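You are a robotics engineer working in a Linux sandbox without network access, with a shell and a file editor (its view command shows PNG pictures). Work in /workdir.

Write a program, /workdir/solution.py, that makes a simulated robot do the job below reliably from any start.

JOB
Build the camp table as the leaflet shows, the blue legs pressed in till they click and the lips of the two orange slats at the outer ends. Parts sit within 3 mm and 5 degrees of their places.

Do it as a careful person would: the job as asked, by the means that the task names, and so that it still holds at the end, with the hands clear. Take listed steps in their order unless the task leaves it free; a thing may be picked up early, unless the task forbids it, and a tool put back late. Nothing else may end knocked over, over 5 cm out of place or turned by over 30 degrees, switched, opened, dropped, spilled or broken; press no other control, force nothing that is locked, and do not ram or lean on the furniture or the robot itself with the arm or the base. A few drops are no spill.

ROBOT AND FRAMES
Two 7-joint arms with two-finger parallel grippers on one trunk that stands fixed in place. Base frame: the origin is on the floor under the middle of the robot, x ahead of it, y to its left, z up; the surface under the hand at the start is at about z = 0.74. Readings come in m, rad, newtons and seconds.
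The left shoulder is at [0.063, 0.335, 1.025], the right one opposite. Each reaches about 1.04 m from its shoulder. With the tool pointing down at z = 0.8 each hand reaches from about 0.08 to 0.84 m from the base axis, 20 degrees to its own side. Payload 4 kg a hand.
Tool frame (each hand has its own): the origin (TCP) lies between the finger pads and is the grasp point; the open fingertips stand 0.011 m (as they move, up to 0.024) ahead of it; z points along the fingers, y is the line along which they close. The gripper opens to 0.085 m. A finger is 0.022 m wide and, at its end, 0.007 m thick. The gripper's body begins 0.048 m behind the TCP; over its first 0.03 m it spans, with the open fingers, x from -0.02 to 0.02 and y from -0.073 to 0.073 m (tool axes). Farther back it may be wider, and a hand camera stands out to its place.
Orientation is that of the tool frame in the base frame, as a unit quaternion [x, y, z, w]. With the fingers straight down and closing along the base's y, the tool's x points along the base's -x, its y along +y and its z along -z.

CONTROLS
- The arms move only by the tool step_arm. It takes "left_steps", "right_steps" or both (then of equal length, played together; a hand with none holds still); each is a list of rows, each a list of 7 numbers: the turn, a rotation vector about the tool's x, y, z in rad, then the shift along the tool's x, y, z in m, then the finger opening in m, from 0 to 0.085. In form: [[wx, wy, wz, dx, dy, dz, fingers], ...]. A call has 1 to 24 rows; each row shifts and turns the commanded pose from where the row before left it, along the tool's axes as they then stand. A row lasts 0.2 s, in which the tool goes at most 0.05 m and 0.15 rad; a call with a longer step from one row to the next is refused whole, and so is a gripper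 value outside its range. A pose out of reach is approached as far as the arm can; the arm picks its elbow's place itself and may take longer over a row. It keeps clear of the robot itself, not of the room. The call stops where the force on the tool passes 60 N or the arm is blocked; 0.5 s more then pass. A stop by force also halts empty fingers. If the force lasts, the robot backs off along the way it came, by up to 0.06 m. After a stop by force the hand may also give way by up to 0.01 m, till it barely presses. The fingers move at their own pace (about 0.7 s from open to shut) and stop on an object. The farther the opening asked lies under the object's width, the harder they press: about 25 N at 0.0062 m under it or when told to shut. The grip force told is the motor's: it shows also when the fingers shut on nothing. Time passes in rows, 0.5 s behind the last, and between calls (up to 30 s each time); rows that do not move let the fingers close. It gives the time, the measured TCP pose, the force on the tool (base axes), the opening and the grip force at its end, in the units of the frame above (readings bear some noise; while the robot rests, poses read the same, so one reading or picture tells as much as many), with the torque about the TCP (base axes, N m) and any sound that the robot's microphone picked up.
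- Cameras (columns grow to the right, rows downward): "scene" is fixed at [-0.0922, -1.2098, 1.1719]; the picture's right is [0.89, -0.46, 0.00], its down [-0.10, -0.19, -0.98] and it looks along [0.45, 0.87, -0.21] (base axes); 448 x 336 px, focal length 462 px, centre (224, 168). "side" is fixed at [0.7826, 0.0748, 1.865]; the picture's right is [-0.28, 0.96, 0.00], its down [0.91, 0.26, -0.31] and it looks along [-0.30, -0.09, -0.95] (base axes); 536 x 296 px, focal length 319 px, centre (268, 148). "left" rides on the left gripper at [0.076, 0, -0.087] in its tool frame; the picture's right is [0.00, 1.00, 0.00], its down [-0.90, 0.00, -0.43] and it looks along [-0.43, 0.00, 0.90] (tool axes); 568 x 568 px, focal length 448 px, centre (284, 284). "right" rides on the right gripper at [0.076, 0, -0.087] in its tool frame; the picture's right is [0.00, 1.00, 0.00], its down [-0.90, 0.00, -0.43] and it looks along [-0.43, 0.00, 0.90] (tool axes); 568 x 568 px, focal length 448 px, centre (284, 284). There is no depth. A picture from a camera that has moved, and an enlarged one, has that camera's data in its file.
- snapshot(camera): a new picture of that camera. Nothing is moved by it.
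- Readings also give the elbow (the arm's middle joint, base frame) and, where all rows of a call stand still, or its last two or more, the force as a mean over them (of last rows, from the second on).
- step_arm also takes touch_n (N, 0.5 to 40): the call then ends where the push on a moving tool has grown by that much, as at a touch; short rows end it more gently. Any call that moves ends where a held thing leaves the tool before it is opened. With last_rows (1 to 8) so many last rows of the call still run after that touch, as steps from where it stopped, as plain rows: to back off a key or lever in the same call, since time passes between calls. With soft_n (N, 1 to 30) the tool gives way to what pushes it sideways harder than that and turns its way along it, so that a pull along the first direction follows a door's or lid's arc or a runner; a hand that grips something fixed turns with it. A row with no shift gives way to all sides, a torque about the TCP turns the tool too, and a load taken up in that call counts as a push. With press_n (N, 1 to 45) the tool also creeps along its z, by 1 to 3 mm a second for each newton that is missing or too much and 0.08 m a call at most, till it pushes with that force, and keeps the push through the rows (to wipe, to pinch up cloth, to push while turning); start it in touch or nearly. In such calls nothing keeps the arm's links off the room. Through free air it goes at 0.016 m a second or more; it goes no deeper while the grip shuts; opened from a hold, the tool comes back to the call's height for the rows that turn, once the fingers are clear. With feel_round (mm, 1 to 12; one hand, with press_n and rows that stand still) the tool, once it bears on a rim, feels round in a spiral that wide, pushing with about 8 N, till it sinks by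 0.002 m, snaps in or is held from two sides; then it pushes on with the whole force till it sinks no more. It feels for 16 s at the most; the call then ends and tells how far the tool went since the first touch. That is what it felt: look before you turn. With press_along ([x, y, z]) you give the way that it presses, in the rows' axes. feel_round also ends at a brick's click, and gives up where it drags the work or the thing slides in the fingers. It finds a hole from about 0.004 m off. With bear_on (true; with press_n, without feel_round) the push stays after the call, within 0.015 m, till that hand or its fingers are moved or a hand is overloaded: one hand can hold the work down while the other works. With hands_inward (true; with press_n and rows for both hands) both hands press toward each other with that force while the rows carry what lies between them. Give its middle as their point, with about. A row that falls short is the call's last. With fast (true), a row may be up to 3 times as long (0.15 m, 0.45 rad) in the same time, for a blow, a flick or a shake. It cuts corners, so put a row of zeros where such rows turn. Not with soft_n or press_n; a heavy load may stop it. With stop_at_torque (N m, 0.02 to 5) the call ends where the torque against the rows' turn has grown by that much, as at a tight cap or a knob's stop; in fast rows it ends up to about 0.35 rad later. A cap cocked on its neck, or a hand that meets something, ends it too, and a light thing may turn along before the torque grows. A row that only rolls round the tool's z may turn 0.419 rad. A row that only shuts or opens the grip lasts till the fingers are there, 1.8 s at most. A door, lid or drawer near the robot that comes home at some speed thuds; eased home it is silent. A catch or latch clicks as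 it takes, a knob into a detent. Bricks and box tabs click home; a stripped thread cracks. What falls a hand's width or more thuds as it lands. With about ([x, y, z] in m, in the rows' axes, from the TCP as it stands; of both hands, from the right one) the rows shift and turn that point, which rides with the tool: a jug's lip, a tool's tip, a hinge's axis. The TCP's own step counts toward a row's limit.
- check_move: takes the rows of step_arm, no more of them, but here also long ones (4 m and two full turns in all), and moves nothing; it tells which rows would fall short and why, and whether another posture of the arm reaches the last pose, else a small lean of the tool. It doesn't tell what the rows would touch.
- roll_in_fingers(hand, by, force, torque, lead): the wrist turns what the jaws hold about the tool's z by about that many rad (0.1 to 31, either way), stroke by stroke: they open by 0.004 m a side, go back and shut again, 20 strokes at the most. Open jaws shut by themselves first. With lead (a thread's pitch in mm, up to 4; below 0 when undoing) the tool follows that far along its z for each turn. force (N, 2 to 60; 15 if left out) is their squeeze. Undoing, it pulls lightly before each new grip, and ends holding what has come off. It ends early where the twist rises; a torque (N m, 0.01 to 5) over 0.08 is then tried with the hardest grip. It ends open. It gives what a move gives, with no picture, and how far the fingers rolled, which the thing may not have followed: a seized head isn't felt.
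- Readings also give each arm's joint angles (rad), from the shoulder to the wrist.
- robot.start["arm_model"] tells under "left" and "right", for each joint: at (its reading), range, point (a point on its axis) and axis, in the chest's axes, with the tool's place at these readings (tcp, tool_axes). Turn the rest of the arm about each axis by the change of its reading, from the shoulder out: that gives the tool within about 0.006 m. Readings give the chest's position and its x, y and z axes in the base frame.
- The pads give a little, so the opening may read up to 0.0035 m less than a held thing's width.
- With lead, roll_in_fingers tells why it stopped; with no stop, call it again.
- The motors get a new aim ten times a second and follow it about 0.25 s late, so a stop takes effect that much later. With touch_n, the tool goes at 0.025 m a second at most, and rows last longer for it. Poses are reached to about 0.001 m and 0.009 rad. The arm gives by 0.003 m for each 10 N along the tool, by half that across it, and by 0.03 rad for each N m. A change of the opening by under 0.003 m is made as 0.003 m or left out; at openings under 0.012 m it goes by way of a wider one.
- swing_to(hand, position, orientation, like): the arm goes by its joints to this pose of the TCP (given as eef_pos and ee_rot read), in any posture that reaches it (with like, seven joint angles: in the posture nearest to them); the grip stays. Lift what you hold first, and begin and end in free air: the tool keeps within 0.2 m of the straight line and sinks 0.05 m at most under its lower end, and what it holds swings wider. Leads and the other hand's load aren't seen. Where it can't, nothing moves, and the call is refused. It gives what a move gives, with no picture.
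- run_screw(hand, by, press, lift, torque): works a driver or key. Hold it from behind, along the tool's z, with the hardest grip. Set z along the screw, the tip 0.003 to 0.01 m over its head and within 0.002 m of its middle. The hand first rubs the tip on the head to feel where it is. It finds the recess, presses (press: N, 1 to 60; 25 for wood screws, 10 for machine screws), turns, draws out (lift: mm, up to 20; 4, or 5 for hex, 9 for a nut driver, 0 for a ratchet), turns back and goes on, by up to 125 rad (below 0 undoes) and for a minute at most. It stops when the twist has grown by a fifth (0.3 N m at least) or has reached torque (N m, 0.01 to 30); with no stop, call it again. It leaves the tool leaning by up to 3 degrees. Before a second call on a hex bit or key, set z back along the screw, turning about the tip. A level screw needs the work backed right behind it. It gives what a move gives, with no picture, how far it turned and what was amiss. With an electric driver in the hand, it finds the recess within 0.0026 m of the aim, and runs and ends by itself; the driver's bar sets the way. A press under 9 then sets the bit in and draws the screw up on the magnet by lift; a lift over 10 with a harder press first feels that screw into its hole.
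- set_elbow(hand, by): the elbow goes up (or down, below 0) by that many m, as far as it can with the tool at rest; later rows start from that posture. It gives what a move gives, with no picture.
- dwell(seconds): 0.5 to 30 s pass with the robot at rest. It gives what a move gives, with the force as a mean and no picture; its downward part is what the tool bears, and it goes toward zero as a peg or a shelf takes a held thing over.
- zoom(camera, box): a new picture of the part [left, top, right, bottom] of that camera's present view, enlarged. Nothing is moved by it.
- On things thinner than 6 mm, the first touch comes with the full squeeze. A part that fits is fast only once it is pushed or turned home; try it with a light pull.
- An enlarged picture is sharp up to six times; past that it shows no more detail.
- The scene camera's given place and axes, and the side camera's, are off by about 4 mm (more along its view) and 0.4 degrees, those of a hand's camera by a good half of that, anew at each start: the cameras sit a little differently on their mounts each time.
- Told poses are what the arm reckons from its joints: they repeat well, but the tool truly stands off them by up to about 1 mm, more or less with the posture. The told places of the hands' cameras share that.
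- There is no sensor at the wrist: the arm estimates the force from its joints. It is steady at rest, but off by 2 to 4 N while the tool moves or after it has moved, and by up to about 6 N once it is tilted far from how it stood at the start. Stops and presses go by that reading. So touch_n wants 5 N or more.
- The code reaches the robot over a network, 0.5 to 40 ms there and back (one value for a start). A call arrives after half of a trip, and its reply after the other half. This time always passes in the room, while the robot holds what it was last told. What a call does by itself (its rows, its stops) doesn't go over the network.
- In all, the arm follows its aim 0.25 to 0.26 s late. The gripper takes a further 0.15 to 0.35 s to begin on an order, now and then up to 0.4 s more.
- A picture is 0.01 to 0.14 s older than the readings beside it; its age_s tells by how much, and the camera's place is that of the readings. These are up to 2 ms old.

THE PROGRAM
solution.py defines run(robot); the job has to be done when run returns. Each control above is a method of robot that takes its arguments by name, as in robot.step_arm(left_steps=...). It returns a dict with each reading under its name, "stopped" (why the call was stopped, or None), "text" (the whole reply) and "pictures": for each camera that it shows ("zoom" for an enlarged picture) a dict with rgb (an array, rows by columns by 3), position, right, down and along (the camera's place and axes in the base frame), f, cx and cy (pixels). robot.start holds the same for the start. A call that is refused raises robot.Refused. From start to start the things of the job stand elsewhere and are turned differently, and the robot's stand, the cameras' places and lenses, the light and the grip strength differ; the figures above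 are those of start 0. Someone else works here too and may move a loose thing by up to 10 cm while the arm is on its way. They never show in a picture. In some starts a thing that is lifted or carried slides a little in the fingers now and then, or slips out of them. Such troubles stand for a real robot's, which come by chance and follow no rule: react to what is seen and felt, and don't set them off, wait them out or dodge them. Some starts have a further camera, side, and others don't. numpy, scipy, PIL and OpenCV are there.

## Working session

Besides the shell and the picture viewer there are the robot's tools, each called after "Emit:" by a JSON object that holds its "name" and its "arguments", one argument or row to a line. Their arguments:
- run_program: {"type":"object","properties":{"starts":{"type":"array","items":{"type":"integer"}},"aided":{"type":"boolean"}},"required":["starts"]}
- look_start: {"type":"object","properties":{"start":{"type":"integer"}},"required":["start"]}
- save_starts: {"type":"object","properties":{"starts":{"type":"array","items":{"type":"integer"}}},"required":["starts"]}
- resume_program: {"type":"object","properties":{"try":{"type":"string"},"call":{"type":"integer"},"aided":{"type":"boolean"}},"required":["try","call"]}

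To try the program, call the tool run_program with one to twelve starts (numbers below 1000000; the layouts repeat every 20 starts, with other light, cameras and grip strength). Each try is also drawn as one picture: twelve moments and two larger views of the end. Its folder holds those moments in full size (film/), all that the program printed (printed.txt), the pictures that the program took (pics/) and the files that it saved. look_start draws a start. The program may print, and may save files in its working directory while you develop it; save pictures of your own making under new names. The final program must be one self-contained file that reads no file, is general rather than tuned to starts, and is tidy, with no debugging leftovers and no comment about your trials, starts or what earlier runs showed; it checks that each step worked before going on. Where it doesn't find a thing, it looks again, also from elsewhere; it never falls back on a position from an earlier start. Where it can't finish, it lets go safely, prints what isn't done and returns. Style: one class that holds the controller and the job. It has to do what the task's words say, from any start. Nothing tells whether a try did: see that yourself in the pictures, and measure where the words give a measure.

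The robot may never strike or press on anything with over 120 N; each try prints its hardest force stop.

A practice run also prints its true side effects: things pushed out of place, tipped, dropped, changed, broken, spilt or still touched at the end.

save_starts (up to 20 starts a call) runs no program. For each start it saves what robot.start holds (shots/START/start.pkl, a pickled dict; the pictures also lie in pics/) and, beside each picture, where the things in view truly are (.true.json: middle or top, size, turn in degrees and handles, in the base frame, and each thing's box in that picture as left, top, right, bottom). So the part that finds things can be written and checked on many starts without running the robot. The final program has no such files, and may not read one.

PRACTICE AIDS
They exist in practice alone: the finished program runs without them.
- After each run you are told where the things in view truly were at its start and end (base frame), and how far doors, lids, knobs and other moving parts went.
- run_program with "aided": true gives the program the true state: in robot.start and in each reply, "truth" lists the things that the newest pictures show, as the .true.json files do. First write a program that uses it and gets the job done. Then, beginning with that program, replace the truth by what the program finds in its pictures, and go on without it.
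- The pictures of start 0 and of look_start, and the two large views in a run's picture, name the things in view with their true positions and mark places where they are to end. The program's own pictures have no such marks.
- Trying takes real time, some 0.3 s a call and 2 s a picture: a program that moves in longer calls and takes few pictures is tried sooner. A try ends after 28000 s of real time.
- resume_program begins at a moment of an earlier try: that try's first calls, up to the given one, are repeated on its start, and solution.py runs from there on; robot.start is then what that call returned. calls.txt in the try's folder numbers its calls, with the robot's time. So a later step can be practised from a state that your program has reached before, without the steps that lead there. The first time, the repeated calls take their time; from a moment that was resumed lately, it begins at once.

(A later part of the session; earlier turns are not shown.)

```bash
cd /workdir && cat src/*.py | cmp - solution.py && cmp solution.py old/solution_050_clean.py && echo same && wc -l solution.py && grep -n "open(\|pickle\|truth\|imwrite\|\.save(" solution.py | head; grep -n "^class \|^def " solution.py
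```

```text
same
2317 solution.py
47:def first(items):
51:def shift(x=0.0, y=0.0, z=0.0):
57:def turn(axis, angle):
63:def nudge(delta):
70:def inverse(pose):
74:def apply(pose, points):
78:def moved(pose, offset):
82:def unit(vectors):
86:def wrap(angle, period=2 * np.pi):
90:def heading(pose):
94:def distance(a, b):
98:def angle_between(a, b):
102:def level(pose):
107:def pointing_down(place, yaw, lean=0.0):
114:def block(x, y, z, paint="plain"):
122:def post(x, z, radii, paint="plain"):
129:def hull(corners, edges=()):
135:def ring_points(ring, count):
143:def line_points(a, b, spacing=1.5 * MM, most=40):
149:def skin_points(surface, spacing):
160:def make_shape(solids, rims=(), lines=(), spacing=5 * MM):
179:def spine_shape():
187:def skid_shape():
198:def leg_shape():
203:def rail_shape():
210:def slat_shape(lip):
215:def fingertip(opening):
220:def pads(opening_mm):
237:def fingers(opening_mm):
249:def pads_shape(opening_mm):
255:def fingers_shape(opening_mm):
260:def hand_shape(opening_mm):
281:def body(shape, pose):
285:def new_part(kind, pose):
289:def skin_of(thing):
293:def stands(part):
297:def among(thing, things):
301:def solids_of(thing):
307:def gaps(points, solids):
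314:def clearance(points, things, beyond=0.04):
329:def hidden(points, eye, solids):
343:def blurred(image, sigma):
347:def camera_pose(picture):
354:def ramp(values, low, high):
358:def find_edges(rgb):
370:def tones(rgb):
376:def colour_cast(pictures):
384:def find_paints(rgb, cast):
398:def packed(image):
403:def sample(image, pixels):
409:def make_view(picture, pose, cover=(), cast=(0, 0)):
420:def edge_field(view, sigma):
427:def project(view, points):
433:def inside(view, pixels, margin=3):
437:def edge_points(thing, eye):
453:def in_sight(view, points, blockers):
464:def trace_of(view, points, frame):
475:def outline(view, bodies, others, frame):
485:def blue_trace(view, leg, others, frame):
497:def trial_pixels(trace, deltas):
501:def edge_agreement(trace, deltas, sigma):
508:def edge_offsets(trace, reach):
526:def fit(bodies, views, spread, frame, others=(), bare_leg=False):
588:def paint_share(part, views, others=(), paint=None):
610:def uncovered(view, blockers):
621:def make_chart(views, area, height, blockers=()):
643:def stencil(boxes, rings=(), around=8, contrast=1.0):
672:def splat(points, weights, yaw):
680:def peaks(score, count, least):
686:def match(chart, kind, count, yaws=np.arange(-90, 90, 3) * DEG):
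702:def match_standing(views, area, foot, blockers, count):
717:def match_fallen(views, area, floor, known, count):
748:def overlap(part, other):
754:def distance_map(free):
768:def wrist(tool):
772:def strain(shoulder, tool):
790:def within_reach(shoulder, tool):
798:def between(shoulder, start, goal, step, turn_step=0.13):
819:def grasp(tool, width, cost, spare=0.020, askew=np.eye(4)):
828:def bar_grasps(frame, places, leans, rolls=(0,), spares=(20, 8)):
842:def side_toward(direction):
847:def wrong_side(kind, direction):
853:def grasps_from(kind, quarters, cramped=False):
878:def peg_grasps(quarters):
888:def leg_grasps(standing, cramped):
901:def grasps_of(part, cramped=False):
909:def alike(kind):
919:def ways_to_lie(kind):
928:def lying_as_held(part):
934:def spanning(a, b):
939:def long_axis(kind, pose):
943:def misfit(kind, pose, goal):
951:def parents(key):
965:class Setback(Exception):
969:class TableBuilder:
2316:def run(robot):
```

Emit:
{"name": "run_program", "arguments": {
  "starts": [292,293,294,295,296,297,298,326,314,346]
}}

```text
start 292: the program ran to its end; ended at 847 s after 673 calls; force stops 0; side effects: none; picture: runs/051_start292/film.png
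truly, at the start (base frame, m): table spine middle [0.411, -0.127, 0.767], turned 178.0 degrees; black table skid middle [0.632, 0.306, 0.767], turned -169.0 degrees; pegged table rail middle [0.601, -0.059, 0.77], turned -92.0 degrees; black table skid middle [0.652, -0.413, 0.767], turned -58.0 degrees; pegged table rail middle [0.651, -0.061, 0.77], turned -92.0 degrees; bamboo slat middle [0.479, 0.35, 0.769], turned -92.0 degrees; bamboo slat middle [0.477, 0.282, 0.769], turned -92.0 degrees; bamboo slat middle [0.475, 0.214, 0.769], turned -92.0 degrees; bamboo slat middle [0.46, -0.236, 0.769], turned -92.0 degrees; bamboo slat middle [0.458, -0.304, 0.769], turned -92.0 degrees; orange edge slat middle [0.473, 0.146, 0.773], turned -92.0 degrees; orange edge slat middle [0.456, -0.372, 0.773], turned -92.0 degrees; blue table leg middle [0.369, -0.442, 0.813], turned -92.0 degrees; blue table leg middle [0.424, -0.444, 0.813], turned -92.0 degrees; blue table leg middle [0.479, -0.445, 0.813], turned -92.0 degrees; blue table leg middle [0.534, -0.447, 0.813], turned -92.0 degrees
truly, at the end (base frame, m): table spine middle [0.449, -0.045, 0.767], turned -92.0 degrees; black table skid middle [0.445, -0.15, 0.767], turned -92.0 degrees; pegged table rail middle [0.519, -0.047, 0.854], turned -92.0 degrees; black table skid middle [0.453, 0.06, 0.767], turned -91.0 degrees; pegged table rail middle [0.379, -0.043, 0.854], turned -92.0 degrees; bamboo slat middle [0.445, -0.129, 0.863], turned -92.0 degrees; bamboo slat middle [0.452, 0.039, 0.863], turned -92.0 degrees; bamboo slat middle [0.451, -0.003, 0.863], turned -92.0 degrees; bamboo slat middle [0.45, -0.045, 0.863], turned -92.0 degrees; bamboo slat middle [0.448, -0.086, 0.863], turned -92.0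 degrees; orange edge slat middle [0.454, 0.081, 0.868], turned 88.0 degrees; orange edge slat middle [0.444, -0.171, 0.868], turned -92.0 degrees; blue table leg middle [0.383, 0.062, 0.808], turned -3.0 degrees; blue table leg middle [0.523, 0.058, 0.808], turned -33.0 degrees; blue table leg middle [0.375, -0.148, 0.808], turned -33.0 degrees; blue table leg middle [0.515, -0.153, 0.808], turned -64.0 degrees
setback: the rail is no longer where it was
the table is built

start 293: the program ran to its end; ended at 878 s after 694 calls; force stops 0; side effects: none; picture: runs/051_start293/film.png
truly, at the start (base frame, m): table spine middle [0.551, 0.105, 0.767], turned -108.0 degrees; black table skid middle [0.786, 0.41, 0.76], turned 54.0 degrees; pegged table rail middle [0.653, 0.09, 0.77], turned -90.0 degrees; black table skid middle [0.778, -0.208, 0.76], turned 130.0 degrees; pegged table rail middle [0.703, 0.09, 0.77], turned -90.0 degrees; bamboo slat middle [0.518, 0.495, 0.769], turned -90.0 degrees; bamboo slat middle [0.518, 0.427, 0.769], turned -90.0 degrees; bamboo slat middle [0.518, 0.359, 0.769], turned -90.0 degrees; bamboo slat middle [0.518, -0.091, 0.769], turned -90.0 degrees; bamboo slat middle [0.518, -0.159, 0.769], turned -90.0 degrees; orange edge slat middle [0.518, 0.291, 0.773], turned -90.0 degrees; orange edge slat middle [0.518, -0.227, 0.773], turned -90.0 degrees; blue table leg middle [0.433, -0.3, 0.813], turned -90.0 degrees; blue table leg middle [0.488, -0.3, 0.813], turned -90.0 degrees; blue table leg middle [0.543, -0.3, 0.813], turned -90.0 degrees; blue table leg middle [0.598, -0.3, 0.813], turned -90.0 degrees
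truly, at the end (base frame, m): table spine middle [0.492, 0.1, 0.767], turned -90.0 degrees; black table skid middle [0.491, -0.006, 0.767], turned -90.0 degrees; pegged table rail middle [0.422, 0.1, 0.854], turned -90.0 degrees; black table skid middle [0.493, 0.205, 0.767], turned 90.0 degrees; pegged table rail middle [0.562, 0.099, 0.854], turned -90.0 degrees; bamboo slat middle [0.491, 0.016, 0.863], turned -91.0 degrees; bamboo slat middle [0.493, 0.183, 0.863], turned -90.0 degrees; bamboo slat middle [0.492, 0.141, 0.863], turned -91.0 degrees; bamboo slat middle [0.492, 0.099, 0.863], turned -90.0 degrees; bamboo slat middle [0.492, 0.057, 0.863], turned -90.0 degrees; orange edge slat middle [0.493, 0.226, 0.868], turned 90.0 degrees; orange edge slat middle [0.49, -0.026, 0.867], turned -90.0 degrees; blue table leg middle [0.421, -0.005, 0.808], turned -83.0 degrees; blue table leg middle [0.561, -0.006, 0.808], turned -61.0 degrees; blue table leg middle [0.423, 0.206, 0.808], turned -40.0 degrees; blue table leg middle [0.563, 0.204, 0.808], turned -31.0 degrees
setback: the orange left the right hand
the table is built

start 294: the program ran to its end; ended at 775 s after 643 calls; force stops 0; side effects: none; picture: runs/051_start294/film.png
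truly, at the start (base frame, m): table spine middle [0.357, 0.01, 0.767], turned 150.0 degrees; black table skid middle [0.586, 0.277, 0.765], turned 90.0 degrees; pegged table rail middle [0.503, 0.04, 0.77], turned -90.0 degrees; black table skid middle [0.641, -0.264, 0.76], turned -66.0 degrees; pegged table rail middle [0.553, 0.04, 0.77], turned -90.0 degrees; bamboo slat middle [0.368, 0.445, 0.769], turned -90.0 degrees; bamboo slat middle [0.368, 0.377, 0.769], turned -90.0 degrees; bamboo slat middle [0.368, 0.309, 0.769], turned -90.0 degrees; bamboo slat middle [0.368, -0.141, 0.769], turned -90.0 degrees; bamboo slat middle [0.368, -0.209, 0.769], turned -90.0 degrees; orange edge slat middle [0.368, 0.241, 0.773], turned -90.0 degrees; orange edge slat middle [0.368, -0.277, 0.773], turned -90.0 degrees; blue table leg middle [0.283, -0.35, 0.813], turned -90.0 degrees; blue table leg middle [0.338, -0.35, 0.813], turned -90.0 degrees; blue table leg middle [0.393, -0.35, 0.813], turned -90.0 degrees; blue table leg middle [0.448, -0.35, 0.813], turned -90.0 degrees
truly, at the end (base frame, m): table spine middle [0.37, 0.048, 0.767], turned 89.0 degrees; black table skid middle [0.369, -0.057, 0.767], turned 89.0 degrees; pegged table rail middle [0.301, 0.05, 0.854], turned -91.0 degrees; black table skid middle [0.372, 0.154, 0.767], turned -91.0 degrees; pegged table rail middle [0.441, 0.048, 0.854], turned -91.0 degrees; bamboo slat middle [0.369, -0.035, 0.863], turned -91.0 degrees; bamboo slat middle [0.372, 0.133, 0.863], turned -91.0 degrees; bamboo slat middle [0.371, 0.09, 0.863], turned -91.0 degrees; bamboo slat middle [0.371, 0.048, 0.863], turned -91.0 degrees; bamboo slat middle [0.37, 0.007, 0.863], turned -91.0 degrees; orange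 edge slat middle [0.372, 0.174, 0.868], turned 89.0 degrees; orange edge slat middle [0.369, -0.077, 0.868], turned -91.0 degrees; blue table leg middle [0.299, -0.056, 0.808], turned -31.0 degrees; blue table leg middle [0.439, -0.058, 0.808], turned -61.0 degrees; blue table leg middle [0.442, 0.154, 0.808], turned -31.0 degrees; blue table leg middle [0.302, 0.155, 0.808], turned -31.0 degrees
the table is built

start 295: the program ran to its end; ended at 768 s after 642 calls; force stops 0; side effects: none; picture: runs/051_start295/film.png
truly, at the start (base frame, m): table spine middle [0.397, 0.033, 0.767], turned 83.0 degrees; black table skid middle [0.713, 0.27, 0.761], turned -82.0 degrees; pegged table rail middle [0.587, 0.007, 0.77], turned -90.0 degrees; black table skid middle [0.652, -0.381, 0.767], turned -169.0 degrees; pegged table rail middle [0.637, 0.007, 0.77], turned -90.0 degrees; bamboo slat middle [0.449, 0.411, 0.769], turned -90.0 degrees; bamboo slat middle [0.45, 0.343, 0.769], turned -90.0 degrees; bamboo slat middle [0.45, 0.275, 0.769], turned -90.0 degrees; bamboo slat middle [0.453, -0.175, 0.769], turned -90.0 degrees; bamboo slat middle [0.453, -0.243, 0.769], turned -90.0 degrees; orange edge slat middle [0.451, 0.207, 0.773], turned -90.0 degrees; orange edge slat middle [0.453, -0.311, 0.773], turned -90.0 degrees; blue table leg middle [0.369, -0.384, 0.813], turned -90.0 degrees; blue table leg middle [0.424, -0.384, 0.813], turned -90.0 degrees; blue table leg middle [0.479, -0.384, 0.813], turned -90.0 degrees; blue table leg middle [0.534, -0.383, 0.813], turned -90.0 degrees
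truly, at the end (base frame, m): table spine middle [0.45, 0.018, 0.767], turned 91.0 degrees; black table skid middle [0.449, 0.123, 0.767], turned -89.0 degrees; pegged table rail middle [0.381, 0.017, 0.854], turned -89.0 degrees; black table skid middle [0.453, -0.087, 0.767], turned -89.0 degrees; pegged table rail middle [0.521, 0.02, 0.854], turned -89.0 degrees; bamboo slat middle [0.453, -0.066, 0.863], turned -89.0 degrees; bamboo slat middle [0.449, 0.103, 0.863], turned -89.0 degrees; bamboo slat middle [0.449, 0.06, 0.863], turned -89.0 degrees; bamboo slat middle [0.45, 0.018, 0.863], turned -89.0 degrees; bamboo slat middle [0.452, -0.023, 0.863], turned -89.0 degrees; orange edge slat middle [0.449, 0.144, 0.868], turned 91.0 degrees; orange edge slat middle [0.454, -0.107, 0.868], turned -89.0 degrees; blue table leg middle [0.383, -0.089, 0.808], turned -61.0 degrees; blue table leg middle [0.523, -0.086, 0.808], turned -59.0 degrees; blue table leg middle [0.379, 0.122, 0.808], turned -28.0 degrees; blue table leg middle [0.519, 0.124, 0.808], turned -59.0 degrees
the table is built

start 296: the program ran to its end; ended at 798 s after 647 calls; force stops 0; side effects: none; picture: runs/051_start296/film.png
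truly, at the start (base frame, m): table spine middle [0.488, 0.072, 0.767], turned 16.0 degrees; black table skid middle [0.698, 0.441, 0.767], turned -13.0 degrees; pegged table rail middle [0.664, 0.086, 0.77], turned -90.0 degrees; black table skid middle [0.73, -0.314, 0.767], turned -162.0 degrees; pegged table rail middle [0.714, 0.086, 0.77], turned -90.0 degrees; bamboo slat middle [0.529, 0.491, 0.769], turned -90.0 degrees; bamboo slat middle [0.529, 0.423, 0.769], turned -90.0 degrees; bamboo slat middle [0.529, 0.355, 0.769], turned -90.0 degrees; bamboo slat middle [0.529, -0.095, 0.769], turned -90.0 degrees; bamboo slat middle [0.529, -0.163, 0.769], turned -90.0 degrees; orange edge slat middle [0.529, 0.287, 0.773], turned -90.0 degrees; orange edge slat middle [0.529, -0.231, 0.773], turned -90.0 degrees; blue table leg middle [0.444, -0.304, 0.813], turned -90.0 degrees; blue table leg middle [0.499, -0.304, 0.813], turned -90.0 degrees; blue table leg middle [0.554, -0.304, 0.813], turned -90.0 degrees; blue table leg middle [0.609, -0.304, 0.813], turned -90.0 degrees
truly, at the end (base frame, m): table spine middle [0.501, 0.096, 0.767], turned 89.0 degrees; black table skid middle [0.502, 0.201, 0.767], turned -91.0 degrees; pegged table rail middle [0.432, 0.096, 0.854], turned -91.0 degrees; black table skid middle [0.5, -0.009, 0.767], turned -91.0 degrees; pegged table rail middle [0.571, 0.095, 0.854], turned 89.0 degrees; bamboo slat middle [0.5, 0.012, 0.863], turned -90.0 degrees; bamboo slat middle [0.502, 0.18, 0.863], turned -90.0 degrees; bamboo slat middle [0.502, 0.137, 0.863], turned -90.0 degrees; bamboo slat middle [0.501, 0.096, 0.863], turned -90.0 degrees; bamboo slat middle [0.502, 0.055, 0.863], turned -90.0 degrees; orange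 edge slat middle [0.502, 0.222, 0.868], turned 90.0 degrees; orange edge slat middle [0.5, -0.03, 0.868], turned -90.0 degrees; blue table leg middle [0.43, -0.008, 0.808], turned -49.0 degrees; blue table leg middle [0.57, -0.01, 0.808], turned -50.0 degrees; blue table leg middle [0.432, 0.202, 0.808], turned -31.0 degrees; blue table leg middle [0.572, 0.2, 0.808], turned -31.0 degrees
the table is built

start 297: the program ran to its end; ended at 819 s after 665 calls; force stops 0; side effects: none; picture: runs/051_start297/film.png
truly, at the start (base frame, m): table spine middle [0.464, 0.017, 0.767], turned -105.0 degrees; black table skid middle [0.705, 0.412, 0.752], turned 170.0 degrees; pegged table rail middle [0.603, 0.04, 0.77], turned -90.0 degrees; black table skid middle [0.688, -0.274, 0.765], turned 79.0 degrees; pegged table rail middle [0.658, -0.004, 0.77], turned 88.0 degrees; bamboo slat middle [0.468, 0.445, 0.769], turned -90.0 degrees; bamboo slat middle [0.468, 0.377, 0.769], turned -90.0 degrees; bamboo slat middle [0.468, 0.309, 0.769], turned -90.0 degrees; bamboo slat middle [0.468, -0.141, 0.769], turned -90.0 degrees; bamboo slat middle [0.468, -0.209, 0.769], turned -90.0 degrees; orange edge slat middle [0.468, 0.241, 0.773], turned -90.0 degrees; orange edge slat middle [0.468, -0.277, 0.773], turned -90.0 degrees; blue table leg middle [0.383, -0.35, 0.813], turned -90.0 degrees; blue table leg middle [0.438, -0.35, 0.813], turned -90.0 degrees; blue table leg middle [0.493, -0.35, 0.813], turned -90.0 degrees; blue table leg middle [0.548, -0.35, 0.813], turned -90.0 degrees
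truly, at the end (base frame, m): table spine middle [0.449, 0.05, 0.767], turned -89.0 degrees; black table skid middle [0.451, -0.055, 0.767], turned 91.0 degrees; pegged table rail middle [0.379, 0.049, 0.854], turned -89.0 degrees; black table skid middle [0.447, 0.155, 0.767], turned 91.0 degrees; pegged table rail middle [0.519, 0.051, 0.854], turned 91.0 degrees; bamboo slat middle [0.45, -0.034, 0.863], turned -89.0 degrees; bamboo slat middle [0.447, 0.133, 0.863], turned -89.0 degrees; bamboo slat middle [0.447, 0.092, 0.863], turned -89.0 degrees; bamboo slat middle [0.449, 0.05, 0.863], turned -89.0 degrees; bamboo slat middle [0.449, 0.008, 0.863], turned -89.0 degrees; orange edge slat middle [0.447, 0.176, 0.868], turned 91.0 degrees; orange edge slat middle [0.451, -0.076, 0.868], turned -89.0 degrees; blue table leg middle [0.381, -0.057, 0.808], turned -59.0 degrees; blue table leg middle [0.521, -0.054, 0.808], turned -59.0 degrees; blue table leg middle [0.377, 0.153, 0.808], turned -29.0 degrees; slat rest middle [0.468, 0.343, 0.759], turned -90.0 degrees
the table is built

start 298: the program ran to its end; ended at 764 s after 627 calls; force stops 0; side effects: none; picture: runs/051_start298/film.png
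truly, at the start (base frame, m): table spine middle [0.587, -0.041, 0.767], turned 64.0 degrees; black table skid middle [0.687, 0.317, 0.767], turned -5.0 degrees; pegged table rail middle [0.414, -0.033, 0.77], turned -113.0 degrees; black table skid middle [0.769, -0.384, 0.761], turned -112.0 degrees; pegged table rail middle [0.699, -0.045, 0.77], turned -89.0 degrees; bamboo slat middle [0.51, 0.358, 0.769], turned -89.0 degrees; bamboo slat middle [0.511, 0.29, 0.769], turned -89.0 degrees; bamboo slat middle [0.511, 0.222, 0.769], turned -89.0 degrees; bamboo slat middle [0.515, -0.228, 0.769], turned -89.0 degrees; bamboo slat middle [0.516, -0.296, 0.769], turned -89.0 degrees; orange edge slat middle [0.512, 0.154, 0.773], turned -89.0 degrees; orange edge slat middle [0.517, -0.364, 0.773], turned -89.0 degrees; blue table leg middle [0.432, -0.438, 0.813], turned -89.0 degrees; blue table leg middle [0.487, -0.437, 0.813], turned -89.0 degrees; blue table leg middle [0.542, -0.437, 0.813], turned -89.0 degrees; blue table leg middle [0.597, -0.436, 0.813], turned -89.0 degrees
truly, at the end (base frame, m): table spine middle [0.584, -0.035, 0.767], turned 91.0 degrees; black table skid middle [0.582, 0.07, 0.767], turned -89.0 degrees; pegged table rail middle [0.514, -0.036, 0.854], turned -89.0 degrees; black table skid middle [0.586, -0.14, 0.767], turned -89.0 degrees; pegged table rail middle [0.654, -0.033, 0.854], turned -89.0 degrees; bamboo slat middle [0.586, -0.119, 0.863], turned 91.0 degrees; bamboo slat middle [0.583, 0.049, 0.863], turned -89.0 degrees; bamboo slat middle [0.584, 0.008, 0.863], turned -89.0 degrees; bamboo slat middle [0.584, -0.034, 0.863], turned -89.0 degrees; bamboo slat middle [0.585, -0.076, 0.863], turned -89.0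 degrees; orange edge slat middle [0.583, 0.092, 0.868], turned 91.0 degrees; orange edge slat middle [0.586, -0.16, 0.868], turned -89.0 degrees; blue table leg middle [0.516, -0.141, 0.808], turned -28.0 degrees; blue table leg middle [0.656, -0.138, 0.808], turned -58.0 degrees; blue table leg middle [0.512, 0.069, 0.808], turned -58.0 degrees; blue table leg middle [0.652, 0.072, 0.808], turned -59.0 degrees
the table is built

start 326: the program ran to its end; ended at 894 s after 696 calls; force stops 0; side effects: none; picture: runs/051_start326/film.png
truly, at the start (base frame, m): table spine middle [0.528, 0.067, 0.767], turned 32.0 degrees; black table skid middle [0.821, 0.424, 0.76], turned 68.0 degrees; pegged table rail middle [0.693, 0.102, 0.77], turned -89.0 degrees; black table skid middle [0.787, -0.209, 0.763], turned 32.0 degrees; pegged table rail middle [0.743, 0.103, 0.77], turned -89.0 degrees; bamboo slat middle [0.549, 0.504, 0.769], turned -89.0 degrees; bamboo slat middle [0.55, 0.436, 0.769], turned -89.0 degrees; bamboo slat middle [0.552, 0.368, 0.769], turned -89.0 degrees; bamboo slat middle [0.562, -0.082, 0.769], turned -89.0 degrees; bamboo slat middle [0.563, -0.15, 0.769], turned -89.0 degrees; orange edge slat middle [0.553, 0.3, 0.773], turned -89.0 degrees; orange edge slat middle [0.565, -0.218, 0.773], turned -89.0 degrees; blue table leg middle [0.481, -0.293, 0.813], turned -89.0 degrees; blue table leg middle [0.536, -0.292, 0.813], turned -89.0 degrees; blue table leg middle [0.591, -0.291, 0.813], turned -89.0 degrees; blue table leg middle [0.646, -0.289, 0.813], turned -89.0 degrees
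truly, at the end (base frame, m): table spine middle [0.531, 0.108, 0.767], turned 92.0 degrees; black table skid middle [0.528, 0.213, 0.767], turned -88.0 degrees; pegged table rail middle [0.462, 0.105, 0.854], turned -88.0 degrees; black table skid middle [0.535, 0.003, 0.767], turned 92.0 degrees; pegged table rail middle [0.601, 0.111, 0.854], turned 92.0 degrees; bamboo slat middle [0.534, 0.024, 0.863], turned -88.0 degrees; bamboo slat middle [0.529, 0.191, 0.863], turned -88.0 degrees; bamboo slat middle [0.53, 0.15, 0.863], turned -88.0 degrees; bamboo slat middle [0.531, 0.108, 0.863], turned -88.0 degrees; bamboo slat middle [0.534, 0.066, 0.863], turned -88.0 degrees; orange edge slat middle [0.528, 0.234, 0.868], turned 92.0 degrees; orange edge slat middle [0.536, -0.018, 0.868], turned -88.0 degrees; blue table leg middle [0.598, 0.216, 0.808], turned 4.0 degrees; blue table leg middle [0.605, 0.005, 0.808], turned -44.0 degrees; blue table leg middle [0.465, 0.001, 0.808], turned -57.0 degrees; blue table leg middle [0.458, 0.21, 0.808], turned -26.0 degrees
setback: the bamboo left the left hand
the table is built

start 314: the program ran to its end; ended at 868 s after 708 calls; force stops 0; side effects: none; picture: runs/051_start314/film.png
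truly, at the start (base frame, m): table spine middle [0.357, 0.01, 0.767], turned 150.0 degrees; black table skid middle [0.586, 0.277, 0.765], turned 90.0 degrees; pegged table rail middle [0.503, 0.04, 0.77], turned -90.0 degrees; black table skid middle [0.642, -0.264, 0.76], turned -66.0 degrees; pegged table rail middle [0.553, 0.04, 0.77], turned -90.0 degrees; bamboo slat middle [0.368, 0.445, 0.769], turned -90.0 degrees; bamboo slat middle [0.368, 0.377, 0.769], turned -90.0 degrees; bamboo slat middle [0.368, 0.309, 0.769], turned -90.0 degrees; bamboo slat middle [0.368, -0.141, 0.769], turned -90.0 degrees; bamboo slat middle [0.368, -0.209, 0.769], turned -90.0 degrees; orange edge slat middle [0.368, 0.241, 0.773], turned -90.0 degrees; orange edge slat middle [0.368, -0.277, 0.773], turned -90.0 degrees; blue table leg middle [0.283, -0.35, 0.813], turned -90.0 degrees; blue table leg middle [0.338, -0.35, 0.813], turned -90.0 degrees; blue table leg middle [0.393, -0.35, 0.813], turned -90.0 degrees; blue table leg middle [0.448, -0.35, 0.813], turned -90.0 degrees
truly, at the end (base frame, m): table spine middle [0.371, 0.041, 0.767], turned 89.0 degrees; black table skid middle [0.372, 0.147, 0.767], turned 89.0 degrees; pegged table rail middle [0.301, 0.042, 0.854], turned -91.0 degrees; black table skid middle [0.37, -0.064, 0.767], turned -91.0 degrees; pegged table rail middle [0.441, 0.041, 0.854], turned -90.0 degrees; bamboo slat middle [0.369, -0.042, 0.863], turned -91.0 degrees; bamboo slat middle [0.371, 0.125, 0.863], turned -90.0 degrees; bamboo slat middle [0.372, 0.083, 0.863], turned -91.0 degrees; bamboo slat middle [0.371, 0.041, 0.863], turned -91.0 degrees; bamboo slat middle [0.371, 0.0, 0.863], turned -91.0 degrees; orange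 edge slat middle [0.372, 0.168, 0.868], turned 89.0 degrees; orange edge slat middle [0.371, -0.085, 0.868], turned -91.0 degrees; blue table leg middle [0.3, -0.063, 0.808], turned -30.0 degrees; blue table leg middle [0.44, -0.065, 0.808], turned -61.0 degrees; blue table leg middle [0.302, 0.148, 0.808], turned -30.0 degrees; blue table leg middle [0.442, 0.146, 0.808], turned -31.0 degrees
setback: the skid does not sit in its place
setback: the rail is no longer where it was
the table is built

start 346: the program ran to its end; ended at 935 s after 723 calls; force stops 0; side effects: none; picture: runs/051_start346/film.png
truly, at the start (base frame, m): table spine middle [0.528, 0.067, 0.767], turned 32.0 degrees; black table skid middle [0.821, 0.424, 0.76], turned 68.0 degrees; pegged table rail middle [0.693, 0.102, 0.77], turned -89.0 degrees; black table skid middle [0.787, -0.209, 0.763], turned 32.0 degrees; pegged table rail middle [0.743, 0.103, 0.77], turned -89.0 degrees; bamboo slat middle [0.549, 0.504, 0.769], turned -89.0 degrees; bamboo slat middle [0.55, 0.436, 0.769], turned -89.0 degrees; bamboo slat middle [0.552, 0.368, 0.769], turned -89.0 degrees; bamboo slat middle [0.562, -0.082, 0.769], turned -89.0 degrees; bamboo slat middle [0.563, -0.15, 0.769], turned -89.0 degrees; orange edge slat middle [0.553, 0.3, 0.773], turned -89.0 degrees; orange edge slat middle [0.565, -0.218, 0.773], turned -89.0 degrees; blue table leg middle [0.481, -0.293, 0.813], turned -89.0 degrees; blue table leg middle [0.536, -0.292, 0.813], turned -89.0 degrees; blue table leg middle [0.591, -0.291, 0.813], turned -89.0 degrees; blue table leg middle [0.646, -0.289, 0.813], turned -89.0 degrees
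truly, at the end (base frame, m): table spine middle [0.531, 0.107, 0.767], turned 91.0 degrees; black table skid middle [0.529, 0.212, 0.767], turned -89.0 degrees; pegged table rail middle [0.461, 0.105, 0.854], turned -89.0 degrees; black table skid middle [0.533, 0.002, 0.767], turned 91.0 degrees; pegged table rail middle [0.601, 0.109, 0.854], turned 91.0 degrees; bamboo slat middle [0.533, 0.023, 0.863], turned -89.0 degrees; bamboo slat middle [0.529, 0.191, 0.863], turned -89.0 degrees; bamboo slat middle [0.53, 0.149, 0.863], turned -89.0 degrees; bamboo slat middle [0.531, 0.107, 0.863], turned -88.0 degrees; bamboo slat middle [0.532, 0.065, 0.863], turned -89.0 degrees; orange edge slat middle [0.528, 0.233, 0.868], turned 91.0 degrees; orange edge slat middle [0.534, -0.019, 0.868], turned -88.0 degrees; blue table leg middle [0.599, 0.214, 0.808], turned 2.0 degrees; blue table leg middle [0.463, 0.001, 0.808], turned -57.0 degrees; blue table leg middle [0.603, 0.004, 0.808], turned -58.0 degrees; blue table leg middle [0.459, 0.211, 0.808], turned -26.0 degrees
setback: the skid is no longer where it was
the table is built
```

View /workdir/runs/051_start297/film.png

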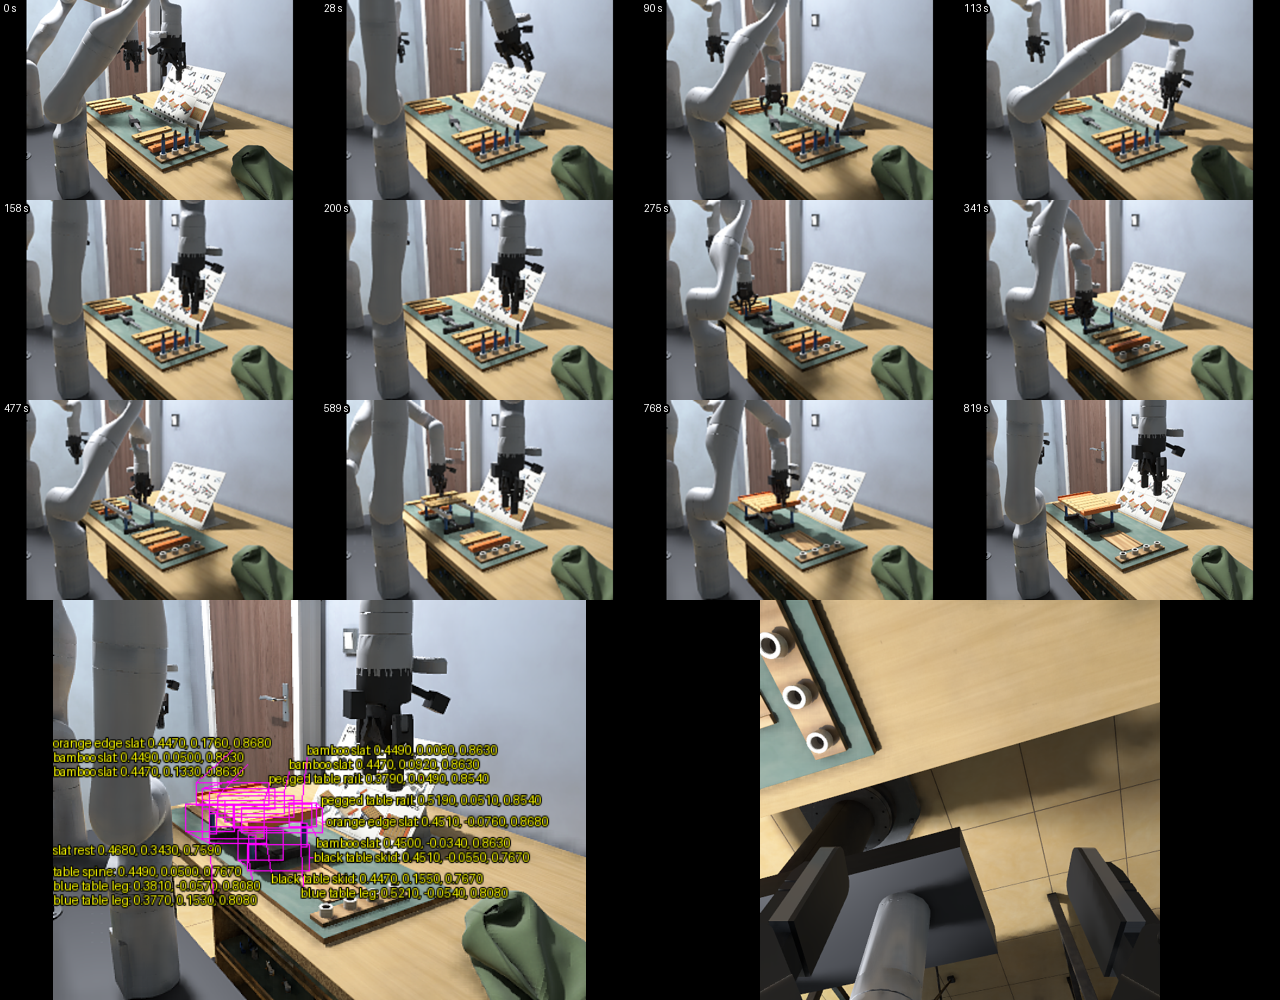

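```bash
cd /workdir && ls runs/051_start297 runs/051_start297/film; ls runs/051_start297/pics | tail -12; cat tmp/meas.py; echo ----; cat runs/051_start297/printed.txt; echo ----; grep -n -i "click" runs/051_start297/calls.txt | head -20; head -5 runs/051_start297/calls.txt; tail -8 runs/051_start297/calls.txt
```

```text
runs/051_start297:
calls.txt
film
film.png
pics
printed.txt
solution.py

runs/051_start297/film:
00_0s.png
01_28s.png
02_90s.png
03_113s.png
04_158s.png
05_200s.png
06_275s.png
07_341s.png
08_477s.png
09_589s.png
10_768s.png
11_819s.png
696_right.json
696_right.png
699_right.json
699_right.png
702_right.json
702_right.png
705_right.json
705_right.png
708_right.json
708_right.png
711_right.json
711_right.png
import numpy as np
# mm: x y z turn; S spine, K skid, R rail, B bamboo, O orange, L leg
T={
196:"S 501 96 767 90;K 500 201 767 -90;R 431 96 854 -90;K 501 -9 767 -90;R 571 96 854 -90;B 501 12 863 -90;B 501 180 863 -90;B 501 137 863 -90;B 501 95 863 -90;B 501 54 863 -90;O 501 222 868 90;O 502 -30 868 -90;L 431 -9 808;L 571 -9 808;L 430 201 808;L 570 201 808",
198:"S 583 -32 767 91;K 582 73 767 -89;R 513 -34 854 -89;K 584 -138 767 -89;R 653 -31 854 -90;B 584 -117 863 91;B 582 52 863 -89;B 583 10 863 -89;B 583 -33 863 -89;B 584 -74 863 -89;O 582 94 868 92;O 583 -158 868 -88;L 514 -139 808;L 654 -136 808;L 512 72 808",
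199:"S 361 87 767 90;K 362 -18 767 90;R 431 87 854 -90;K 360 192 767 90;R 291 87 854 -90;B 361 3 863 -90;B 361 171 863 -90;B 361 129 863 -90;B 360 87 863 -90;B 361 45 863 -90;O 361 213 868 90;O 361 -39 868 -90;L 292 -18 808;L 290 192 808;L 430 192 808",
200:"S 421 0 767 -90;K 421 -105 767 -91;R 351 1 854 -90;K 421 105 767 89;R 491 -1 854 -90;B 421 -83 863 -91;B 421 85 863 -91;B 422 42 863 -91;B 421 0 863 -91;B 421 -42 863 -91;O 422 126 868 89;O 421 -126 868 -91;L 351 -104 808;L 491 -106 808;L 351 106 808;L 491 105 808",
201:"S 537 17 767 -91;K 540 122 767 89;R 468 19 854 89;K 535 -88 767 -92;R 607 16 854 -91;B 535 -67 863 -91;B 539 102 863 -92;B 538 59 863 -92;B 537 17 863 -91;B 536 -25 863 -91;O 540 143 868 89;O 535 -109 868 -92;L 465 -86 808;L 470 124 808;L 605 -90 808;L 610 121 808",
202:"S 452 24 767 -90;K 451 129 767 90;R 382 23 854 -90;K 452 -82 767 -90;R 521 24 854 -90;B 452 -61 863 -90;B 451 107 863 -89;B 452 65 863 -90;B 452 23 863 -90;B 452 -18 863 -90;O 451 149 868 91;O 452 -103 868 -90;L 382 -83 808;L 522 -82 808;L 381 128 808;L 521 129 808",
203:"S 534 110 767 91;K 532 215 767 90;R 464 110 854 -90;K 535 5 767 -90;R 603 110 854 91;B 533 26 863 -90;B 532 194 863 -90;B 533 152 863 -90;B 533 110 863 -90;B 534 69 863 -90;O 533 237 868 90;O 534 -15 868 -90;L 602 216 808;L 465 5 808;L 462 215 808",
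217:"S 451 50 767 -91;K 451 -55 767 90;R 382 51 854 -91;K 453 156 767 89;R 522 50 854 89;B 451 -34 863 -90;B 452 135 863 -91;B 452 92 863 -90;B 452 50 863 -90;B 451 8 863 -90;O 454 177 868 90;O 450 -75 868 -90;L 381 -55 808;L 523 155 808;L 521 -55 808;L 383 156 808",
204:"S 503 -61 767 -90;K 503 44 767 -90;R 433 -61 854 -90;K 503 -166 767 91;R 573 -60 854 90;B 503 -144 863 -89;B 504 23 863 -90;B 503 -18 863 -89;B 503 -61 863 -89;B 503 -103 863 -89;O 503 65 868 91;O 503 -187 868 -89;L 573 45 808;L 573 -166 808;L 433 -167 808;L 433 44 808",
205:"S 450 101 767 -90;K 450 206 767 90;R 380 100 854 -90;K 450 -4 767 90;R 520 101 854 -90;B 451 17 863 -90;B 451 185 863 -90;B 450 142 863 -90;B 450 100 863 -90;B 450 59 863 -90;O 451 226 868 91;O 450 -26 868 -90;L 380 -5 808;L 380 206 808;L 520 206 808",
207:"S 412 31 767 88;K 409 -74 767 88;R 342 34 854 -92;K 415 136 767 88;R 483 29 854 -92;B 410 -53 863 -92;B 415 116 863 -92;B 413 73 863 -92;B 413 31 863 -92;B 412 -11 863 -92;O 416 157 868 88;O 408 -95 868 -92;L 339 -71 808;L 479 -76 808;L 345 138 808",
208:"S 371 -51 767 -90;K 370 54 767 -89;R 440 -50 854 -90;K 371 -156 767 -89;R 301 -52 854 90;B 371 -134 863 -89;B 370 33 863 -89;B 370 -9 863 -89;B 371 -51 863 -89;B 371 -92 863 -89;O 370 75 868 91;O 372 -177 868 -89;L 301 -157 808;L 441 -155 808;L 440 56 808;L 300 53 808"}
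G={'K':[(s*105,0,0) for s in(1,-1)],'R':[(0,s*70,87) for s in(1,-1)],'B':[(42*i,0,96) for i in range(-2,3)],'O':[(s*126,0,101) for s in(1,-1)],'L':[(a*105,b*70,41) for a in(1,-1) for b in(1,-1)]}
for s,t in T.items():
    P=[(x.split()[0],np.array(x.split()[1:],float)) for x in t.split(';')]
    sp=P[0][1]; a=np.radians(sp[3]); R=np.array([[np.cos(a),np.sin(a),0],[-np.sin(a),np.cos(a),0],[0,0,1]])
    e=[min(np.linalg.norm(R@(p[:3]-sp[:3])-g) for g in G[k]) for k,p in P[1:]]
    d=[abs((p[3]-sp[3]+90)%180-90) for k,p in P[1:] if k!='L']
    lips=all(np.sign(p[3])==np.sign(p[1]-sp[1]) for k,p in P if k=='O')
    print(s,'worst %.1f mm, %.0f deg'%(max(e),max(d)),'lips outward',lips)
----
the table is built
----
1 7.7 s swing_to
2 15.5 s swing_to
3 18.0 s step_arm
4 19.4 s step_arm
5 20.4 s dwell
658 799.1 s dwell
659 799.1 s snapshot
660 801.2 s step_arm
661 802.2 s dwell
662 802.2 s snapshot
663 811.0 s step_arm
664 812.7 s step_arm
665 818.9 s swing_to
```

```bash
cd /workdir && cat > tmp/meas51.py <<'EOF'
import numpy as np
T={
292:"S 449 -45 767 -92;K 445 -150 767 -92;R 519 -47 854 -92;K 453 60 767 -91;R 379 -43 854 -92;B 445 -129 863 -92;B 452 39 863 -92;B 451 -3 863 -92;B 450 -45 863 -92;B 448 -86 863 -92;O 454 81 868 88;O 444 -171 868 -92;L 383 62 808;L 523 58 808;L 375 -148 808;L 515 -153 808",
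293:"S 492 100 767 -90;K 491 -6 767 -90;R 422 100 854 -90;K 493 205 767 90;R 562 99 854 -90;B 491 16 863 -91;B 493 183 863 -90;B 492 141 863 -91;B 492 99 863 -90;B 492 57 863 -90;O 493 226 868 90;O 490 -26 867 -90;L 421 -5 808;L 561 -6 808;L 423 206 808;L 563 204 808",
294:"S 370 48 767 89;K 369 -57 767 89;R 301 50 854 -91;K 372 154 767 -91;R 441 48 854 -91;B 369 -35 863 -91;B 372 133 863 -91;B 371 90 863 -91;B 371 48 863 -91;B 370 7 863 -91;O 372 174 868 89;O 369 -77 868 -91;L 299 -56 808;L 439 -58 808;L 442 154 808;L 302 155 808",
295:"S 450 18 767 91;K 449 123 767 -89;R 381 17 854 -89;K 453 -87 767 -89;R 521 20 854 -89;B 453 -66 863 -89;B 449 103 863 -89;B 449 60 863 -89;B 450 18 863 -89;B 452 -23 863 -89;O 449 144 868 91;O 454 -107 868 -89;L 383 -89 808;L 523 -86 808;L 379 122 808;L 519 124 808",
296:"S 501 96 767 89;K 502 201 767 -91;R 432 96 854 -91;K 500 -9 767 -91;R 571 95 854 89;B 500 12 863 -90;B 502 180 863 -90;B 502 137 863 -90;B 501 96 863 -90;B 502 55 863 -90;O 502 222 868 90;O 500 -30 868 -90;L 430 -8 808;L 570 -10 808;L 432 202 808;L 572 200 808",
297:"S 449 50 767 -89;K 451 -55 767 91;R 379 49 854 -89;K 447 155 767 91;R 519 51 854 91;B 450 -34 863 -89;B 447 133 863 -89;B 447 92 863 -89;B 449 50 863 -89;B 449 8 863 -89;O 447 176 868 91;O 451 -76 868 -89;L 381 -57 808;L 521 -54 808;L 377 153 808",
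298:"S 584 -35 767 91;K 582 70 767 -89;R 514 -36 854 -89;K 586 -140 767 -89;R 654 -33 854 -89;B 586 -119 863 91;B 583 49 863 -89;B 584 8 863 -89;B 584 -34 863 -89;B 585 -76 863 -89;O 583 92 868 91;O 586 -160 868 -89;L 516 -141 808;L 656 -138 808;L 512 69 808;L 652 72 808",
326:"S 531 108 767 92;K 528 213 767 -88;R 462 105 854 -88;K 535 3 767 92;R 601 111 854 92;B 534 24 863 -88;B 529 191 863 -88;B 530 150 863 -88;B 531 108 863 -88;B 534 66 863 -88;O 528 234 868 92;O 536 -18 868 -88;L 598 216 808;L 605 5 808;L 465 1 808;L 458 210 808",
314:"S 371 41 767 89;K 372 147 767 89;R 301 42 854 -91;K 370 -64 767 -91;R 441 41 854 -90;B 369 -42 863 -91;B 371 125 863 -90;B 372 83 863 -91;B 371 41 863 -91;B 371 0 863 -91;O 372 168 868 89;O 371 -85 868 -91;L 300 -63 808;L 440 -65 808;L 302 148 808;L 442 146 808",
346:"S 531 107 767 91;K 529 212 767 -89;R 461 105 854 -89;K 533 2 767 91;R 601 109 854 91;B 533 23 863 -89;B 529 191 863 -89;B 530 149 863 -89;B 531 107 863 -88;B 532 65 863 -89;O 528 233 868 91;O 534 -19 868 -88;L 599 214 808;L 463 1 808;L 603 4 808;L 459 211 808"}
EOF
sed -n '/^G=/,$p' tmp/meas.py >> tmp/meas51.py && python3 tmp/meas51.py
ls runs/051_start297/film | wc -l; ls runs/051_start297/pics | wc -l; ls runs/051_start297/pics | grep png | tr '\n' ' ' | cut -c1-2500; echo; cat tmp/ex.py | head -40; grep -n "snapshot" runs/051_start297/calls.txt | awk '$2>330 && $2<520' | tr '\n' ';'
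```

```text
292 worst 1.1 mm, 1 deg lips outward True
293 worst 2.2 mm, 1 deg lips outward True
294 worst 2.2 mm, 0 deg lips outward True
295 worst 2.1 mm, 0 deg lips outward True
296 worst 2.0 mm, 1 deg lips outward True
297 worst 1.3 mm, 0 deg lips outward True
298 worst 1.6 mm, 0 deg lips outward True
326 worst 1.5 mm, 0 deg lips outward True
314 worst 2.2 mm, 1 deg lips outward True
346 worst 0.8 mm, 1 deg lips outward True
12
286
000_left.png 000_right.png 000_scene.png 000_side.png 008_right.png 012_right.png 015_right.png 019_right.png 022_right.png 027_left.png 031_left.png 034_left.png 039_left.png 043_left.png 048_right.png 052_right.png 060_right.png 068_right.png 072_right.png 076_right.png 079_right.png 089_right.png 097_right.png 100_right.png 103_right.png 107_right.png 117_right.png 120_right.png 125_left.png 128_left.png 138_left.png 145_left.png 154_left.png 157_left.png 162_right.png 165_right.png 174_right.png 179_right.png 182_right.png 185_right.png 188_right.png 201_right.png 205_right.png 213_right.png 218_right.png 221_right.png 224_right.png 235_right.png 238_right.png 247_right.png 251_right.png 254_right.png 265_right.png 268_right.png 277_right.png 281_right.png 284_right.png 287_right.png 290_right.png 302_right.png 305_right.png 308_right.png 311_right.png 329_right.png 332_right.png 335_right.png 338_right.png 342_right.png 345_right.png 352_right.png 356_right.png 360_right.png 368_right.png 371_right.png 374_right.png 377_right.png 380_right.png 383_right.png 387_right.png 390_right.png 397_right.png 401_right.png 404_right.png 409_right.png 416_right.png 419_right.png 422_right.png 425_right.png 433_right.png 437_right.png 441_right.png 453_right.png 456_right.png 461_left.png 464_left.png 471_left.png 475_left.png 479_left.png 492_left.png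 495_left.png 498_left.png 501_left.png 508_left.png 513_left.png 517_left.png 529_left.png 532_left.png 536_right.png 539_right.png 547_right.png 551_right.png 554_right.png 558_right.png 570_right.png 573_right.png 578_left.png 581_left.png 588_left.png 592_left.png 595_left.png 599_left.png 612_left.png 615_left.png 620_right.png 623_right.png 631_right.png 635_right.png 639_right.png 643_right.png 656_right.png 659_right.png 662_right.png 665_right.png 672_right.png 677_right.png 680_right.png 684_right.png 696_right.png 699_right.png 702_right.png 705_right.png 708_right.png 711_right.png 

import sys,glob,json,numpy as np,cv2
sys.path.insert(0,'/workdir')
exec(''.join(open(f).read() for f in sorted(glob.glob('/workdir/src/*.py'))))
def pics(run):
    out=[]
    for f in sorted(glob.glob(f'/workdir/runs/{run}/pics/*.json'),key=lambda f:int(f.split('/')[-1].split('_')[0])):
        n,h=f.split('/')[-1][:-5].split('_')[:2]
        if int(n)==0 or h not in HANDS: continue
        j=json.load(open(f)); j['file']=f[:-5]+'.png'; j['n']=int(n); j['hand']=h; out.append(j)
    return out
def load(j):
    j['rgb']=cv2.imread(j['file'])[...,::-1].copy(); return j
NOM=shift(0.076,0,-0.087); NOM[:3,:3]=Rotation.from_matrix(np.array([[0,1,0],[-.903,0,-.43],[-.43,0,.903]]).T).as_matrix()
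def builder():
    st={'chest position':[0,0,1.025]}
    for h in HANDS: st.update({h+'_eef_pos':[.5,0,1],h+'_ee_rot':[0,1,0,0],h+'_opening':.085})
    return TableBuilder(SimpleNamespace(start=st))
def survey(run,n=10):
    b=builder(); P=[load(j) for j in pics(run)[:n]]; V=[]
    for h in HANDS[::-1]:
        p=[j for j in P[:10] if j['hand']==h]
        b.calibrate(h,p,[camera_pose(j)@inverse(NOM) for j in p])
    return b,P,[b.view_from(j['hand'],j) for j in P]
def sheet(run,a,b,size=156,cols=8):
    T=[]
    for j in pics(run):
        if a<=j['n']<=b:
            t=cv2.resize(cv2.imread(j['file']),(size,size),interpolation=cv2.INTER_AREA); cv2.putText(t,f"{j['n']}{j['hand'][0]}",(3,size-6),0,.5,(0,255,255),2); T.append(t)
    T+=[np.zeros_like(T[0])]*(-len(T)%cols)
    cv2.imwrite('a.png',np.vstack([np.hstack(T[i:i+cols]) for i in range(0,len(T),cols)]))
251:251 331.6 s snapshot;254:254 334.1 s snapshot;257:257 336.6 s snapshot;268:268 348.5 s snapshot;271:271 350.8 s snapshot;274:274 353.5 s snapshot;277:277 355.8 s snapshot;293:293 386.4 s snapshot;296:296 388.7 s snapshot;299:299 391.2 s snapshot;302:302 393.4 s snapshot;305:305 402.3 s snapshot;308:308 404.6 s snapshot;315:315 414.6 s snapshot;319:319 417.6 s snapshot;323:323 422.1 s snapshot;330:330 428.0 s snapshot;333:333 430.0 s snapshot;336:336 435.9 s snapshot;339:339 438.8 s snapshot;342:342 442.1 s snapshot;345:345 445.0 s snapshot;348:348 453.7 s snapshot;351:351 456.0 s snapshot;358:358 465.4 s snapshot;362:362 468.5 s snapshot;365:365 471.9 s snapshot;369:369 477.1 s snapshot;376:376 483.1 s snapshot;379:379 485.1 s snapshot;382:382 490.5 s snapshot;385:385 492.6 s snapshot;392:392 502.7 s snapshot;396:396 505.9 s snapshot;400:400 511.2 s snapshot;
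```

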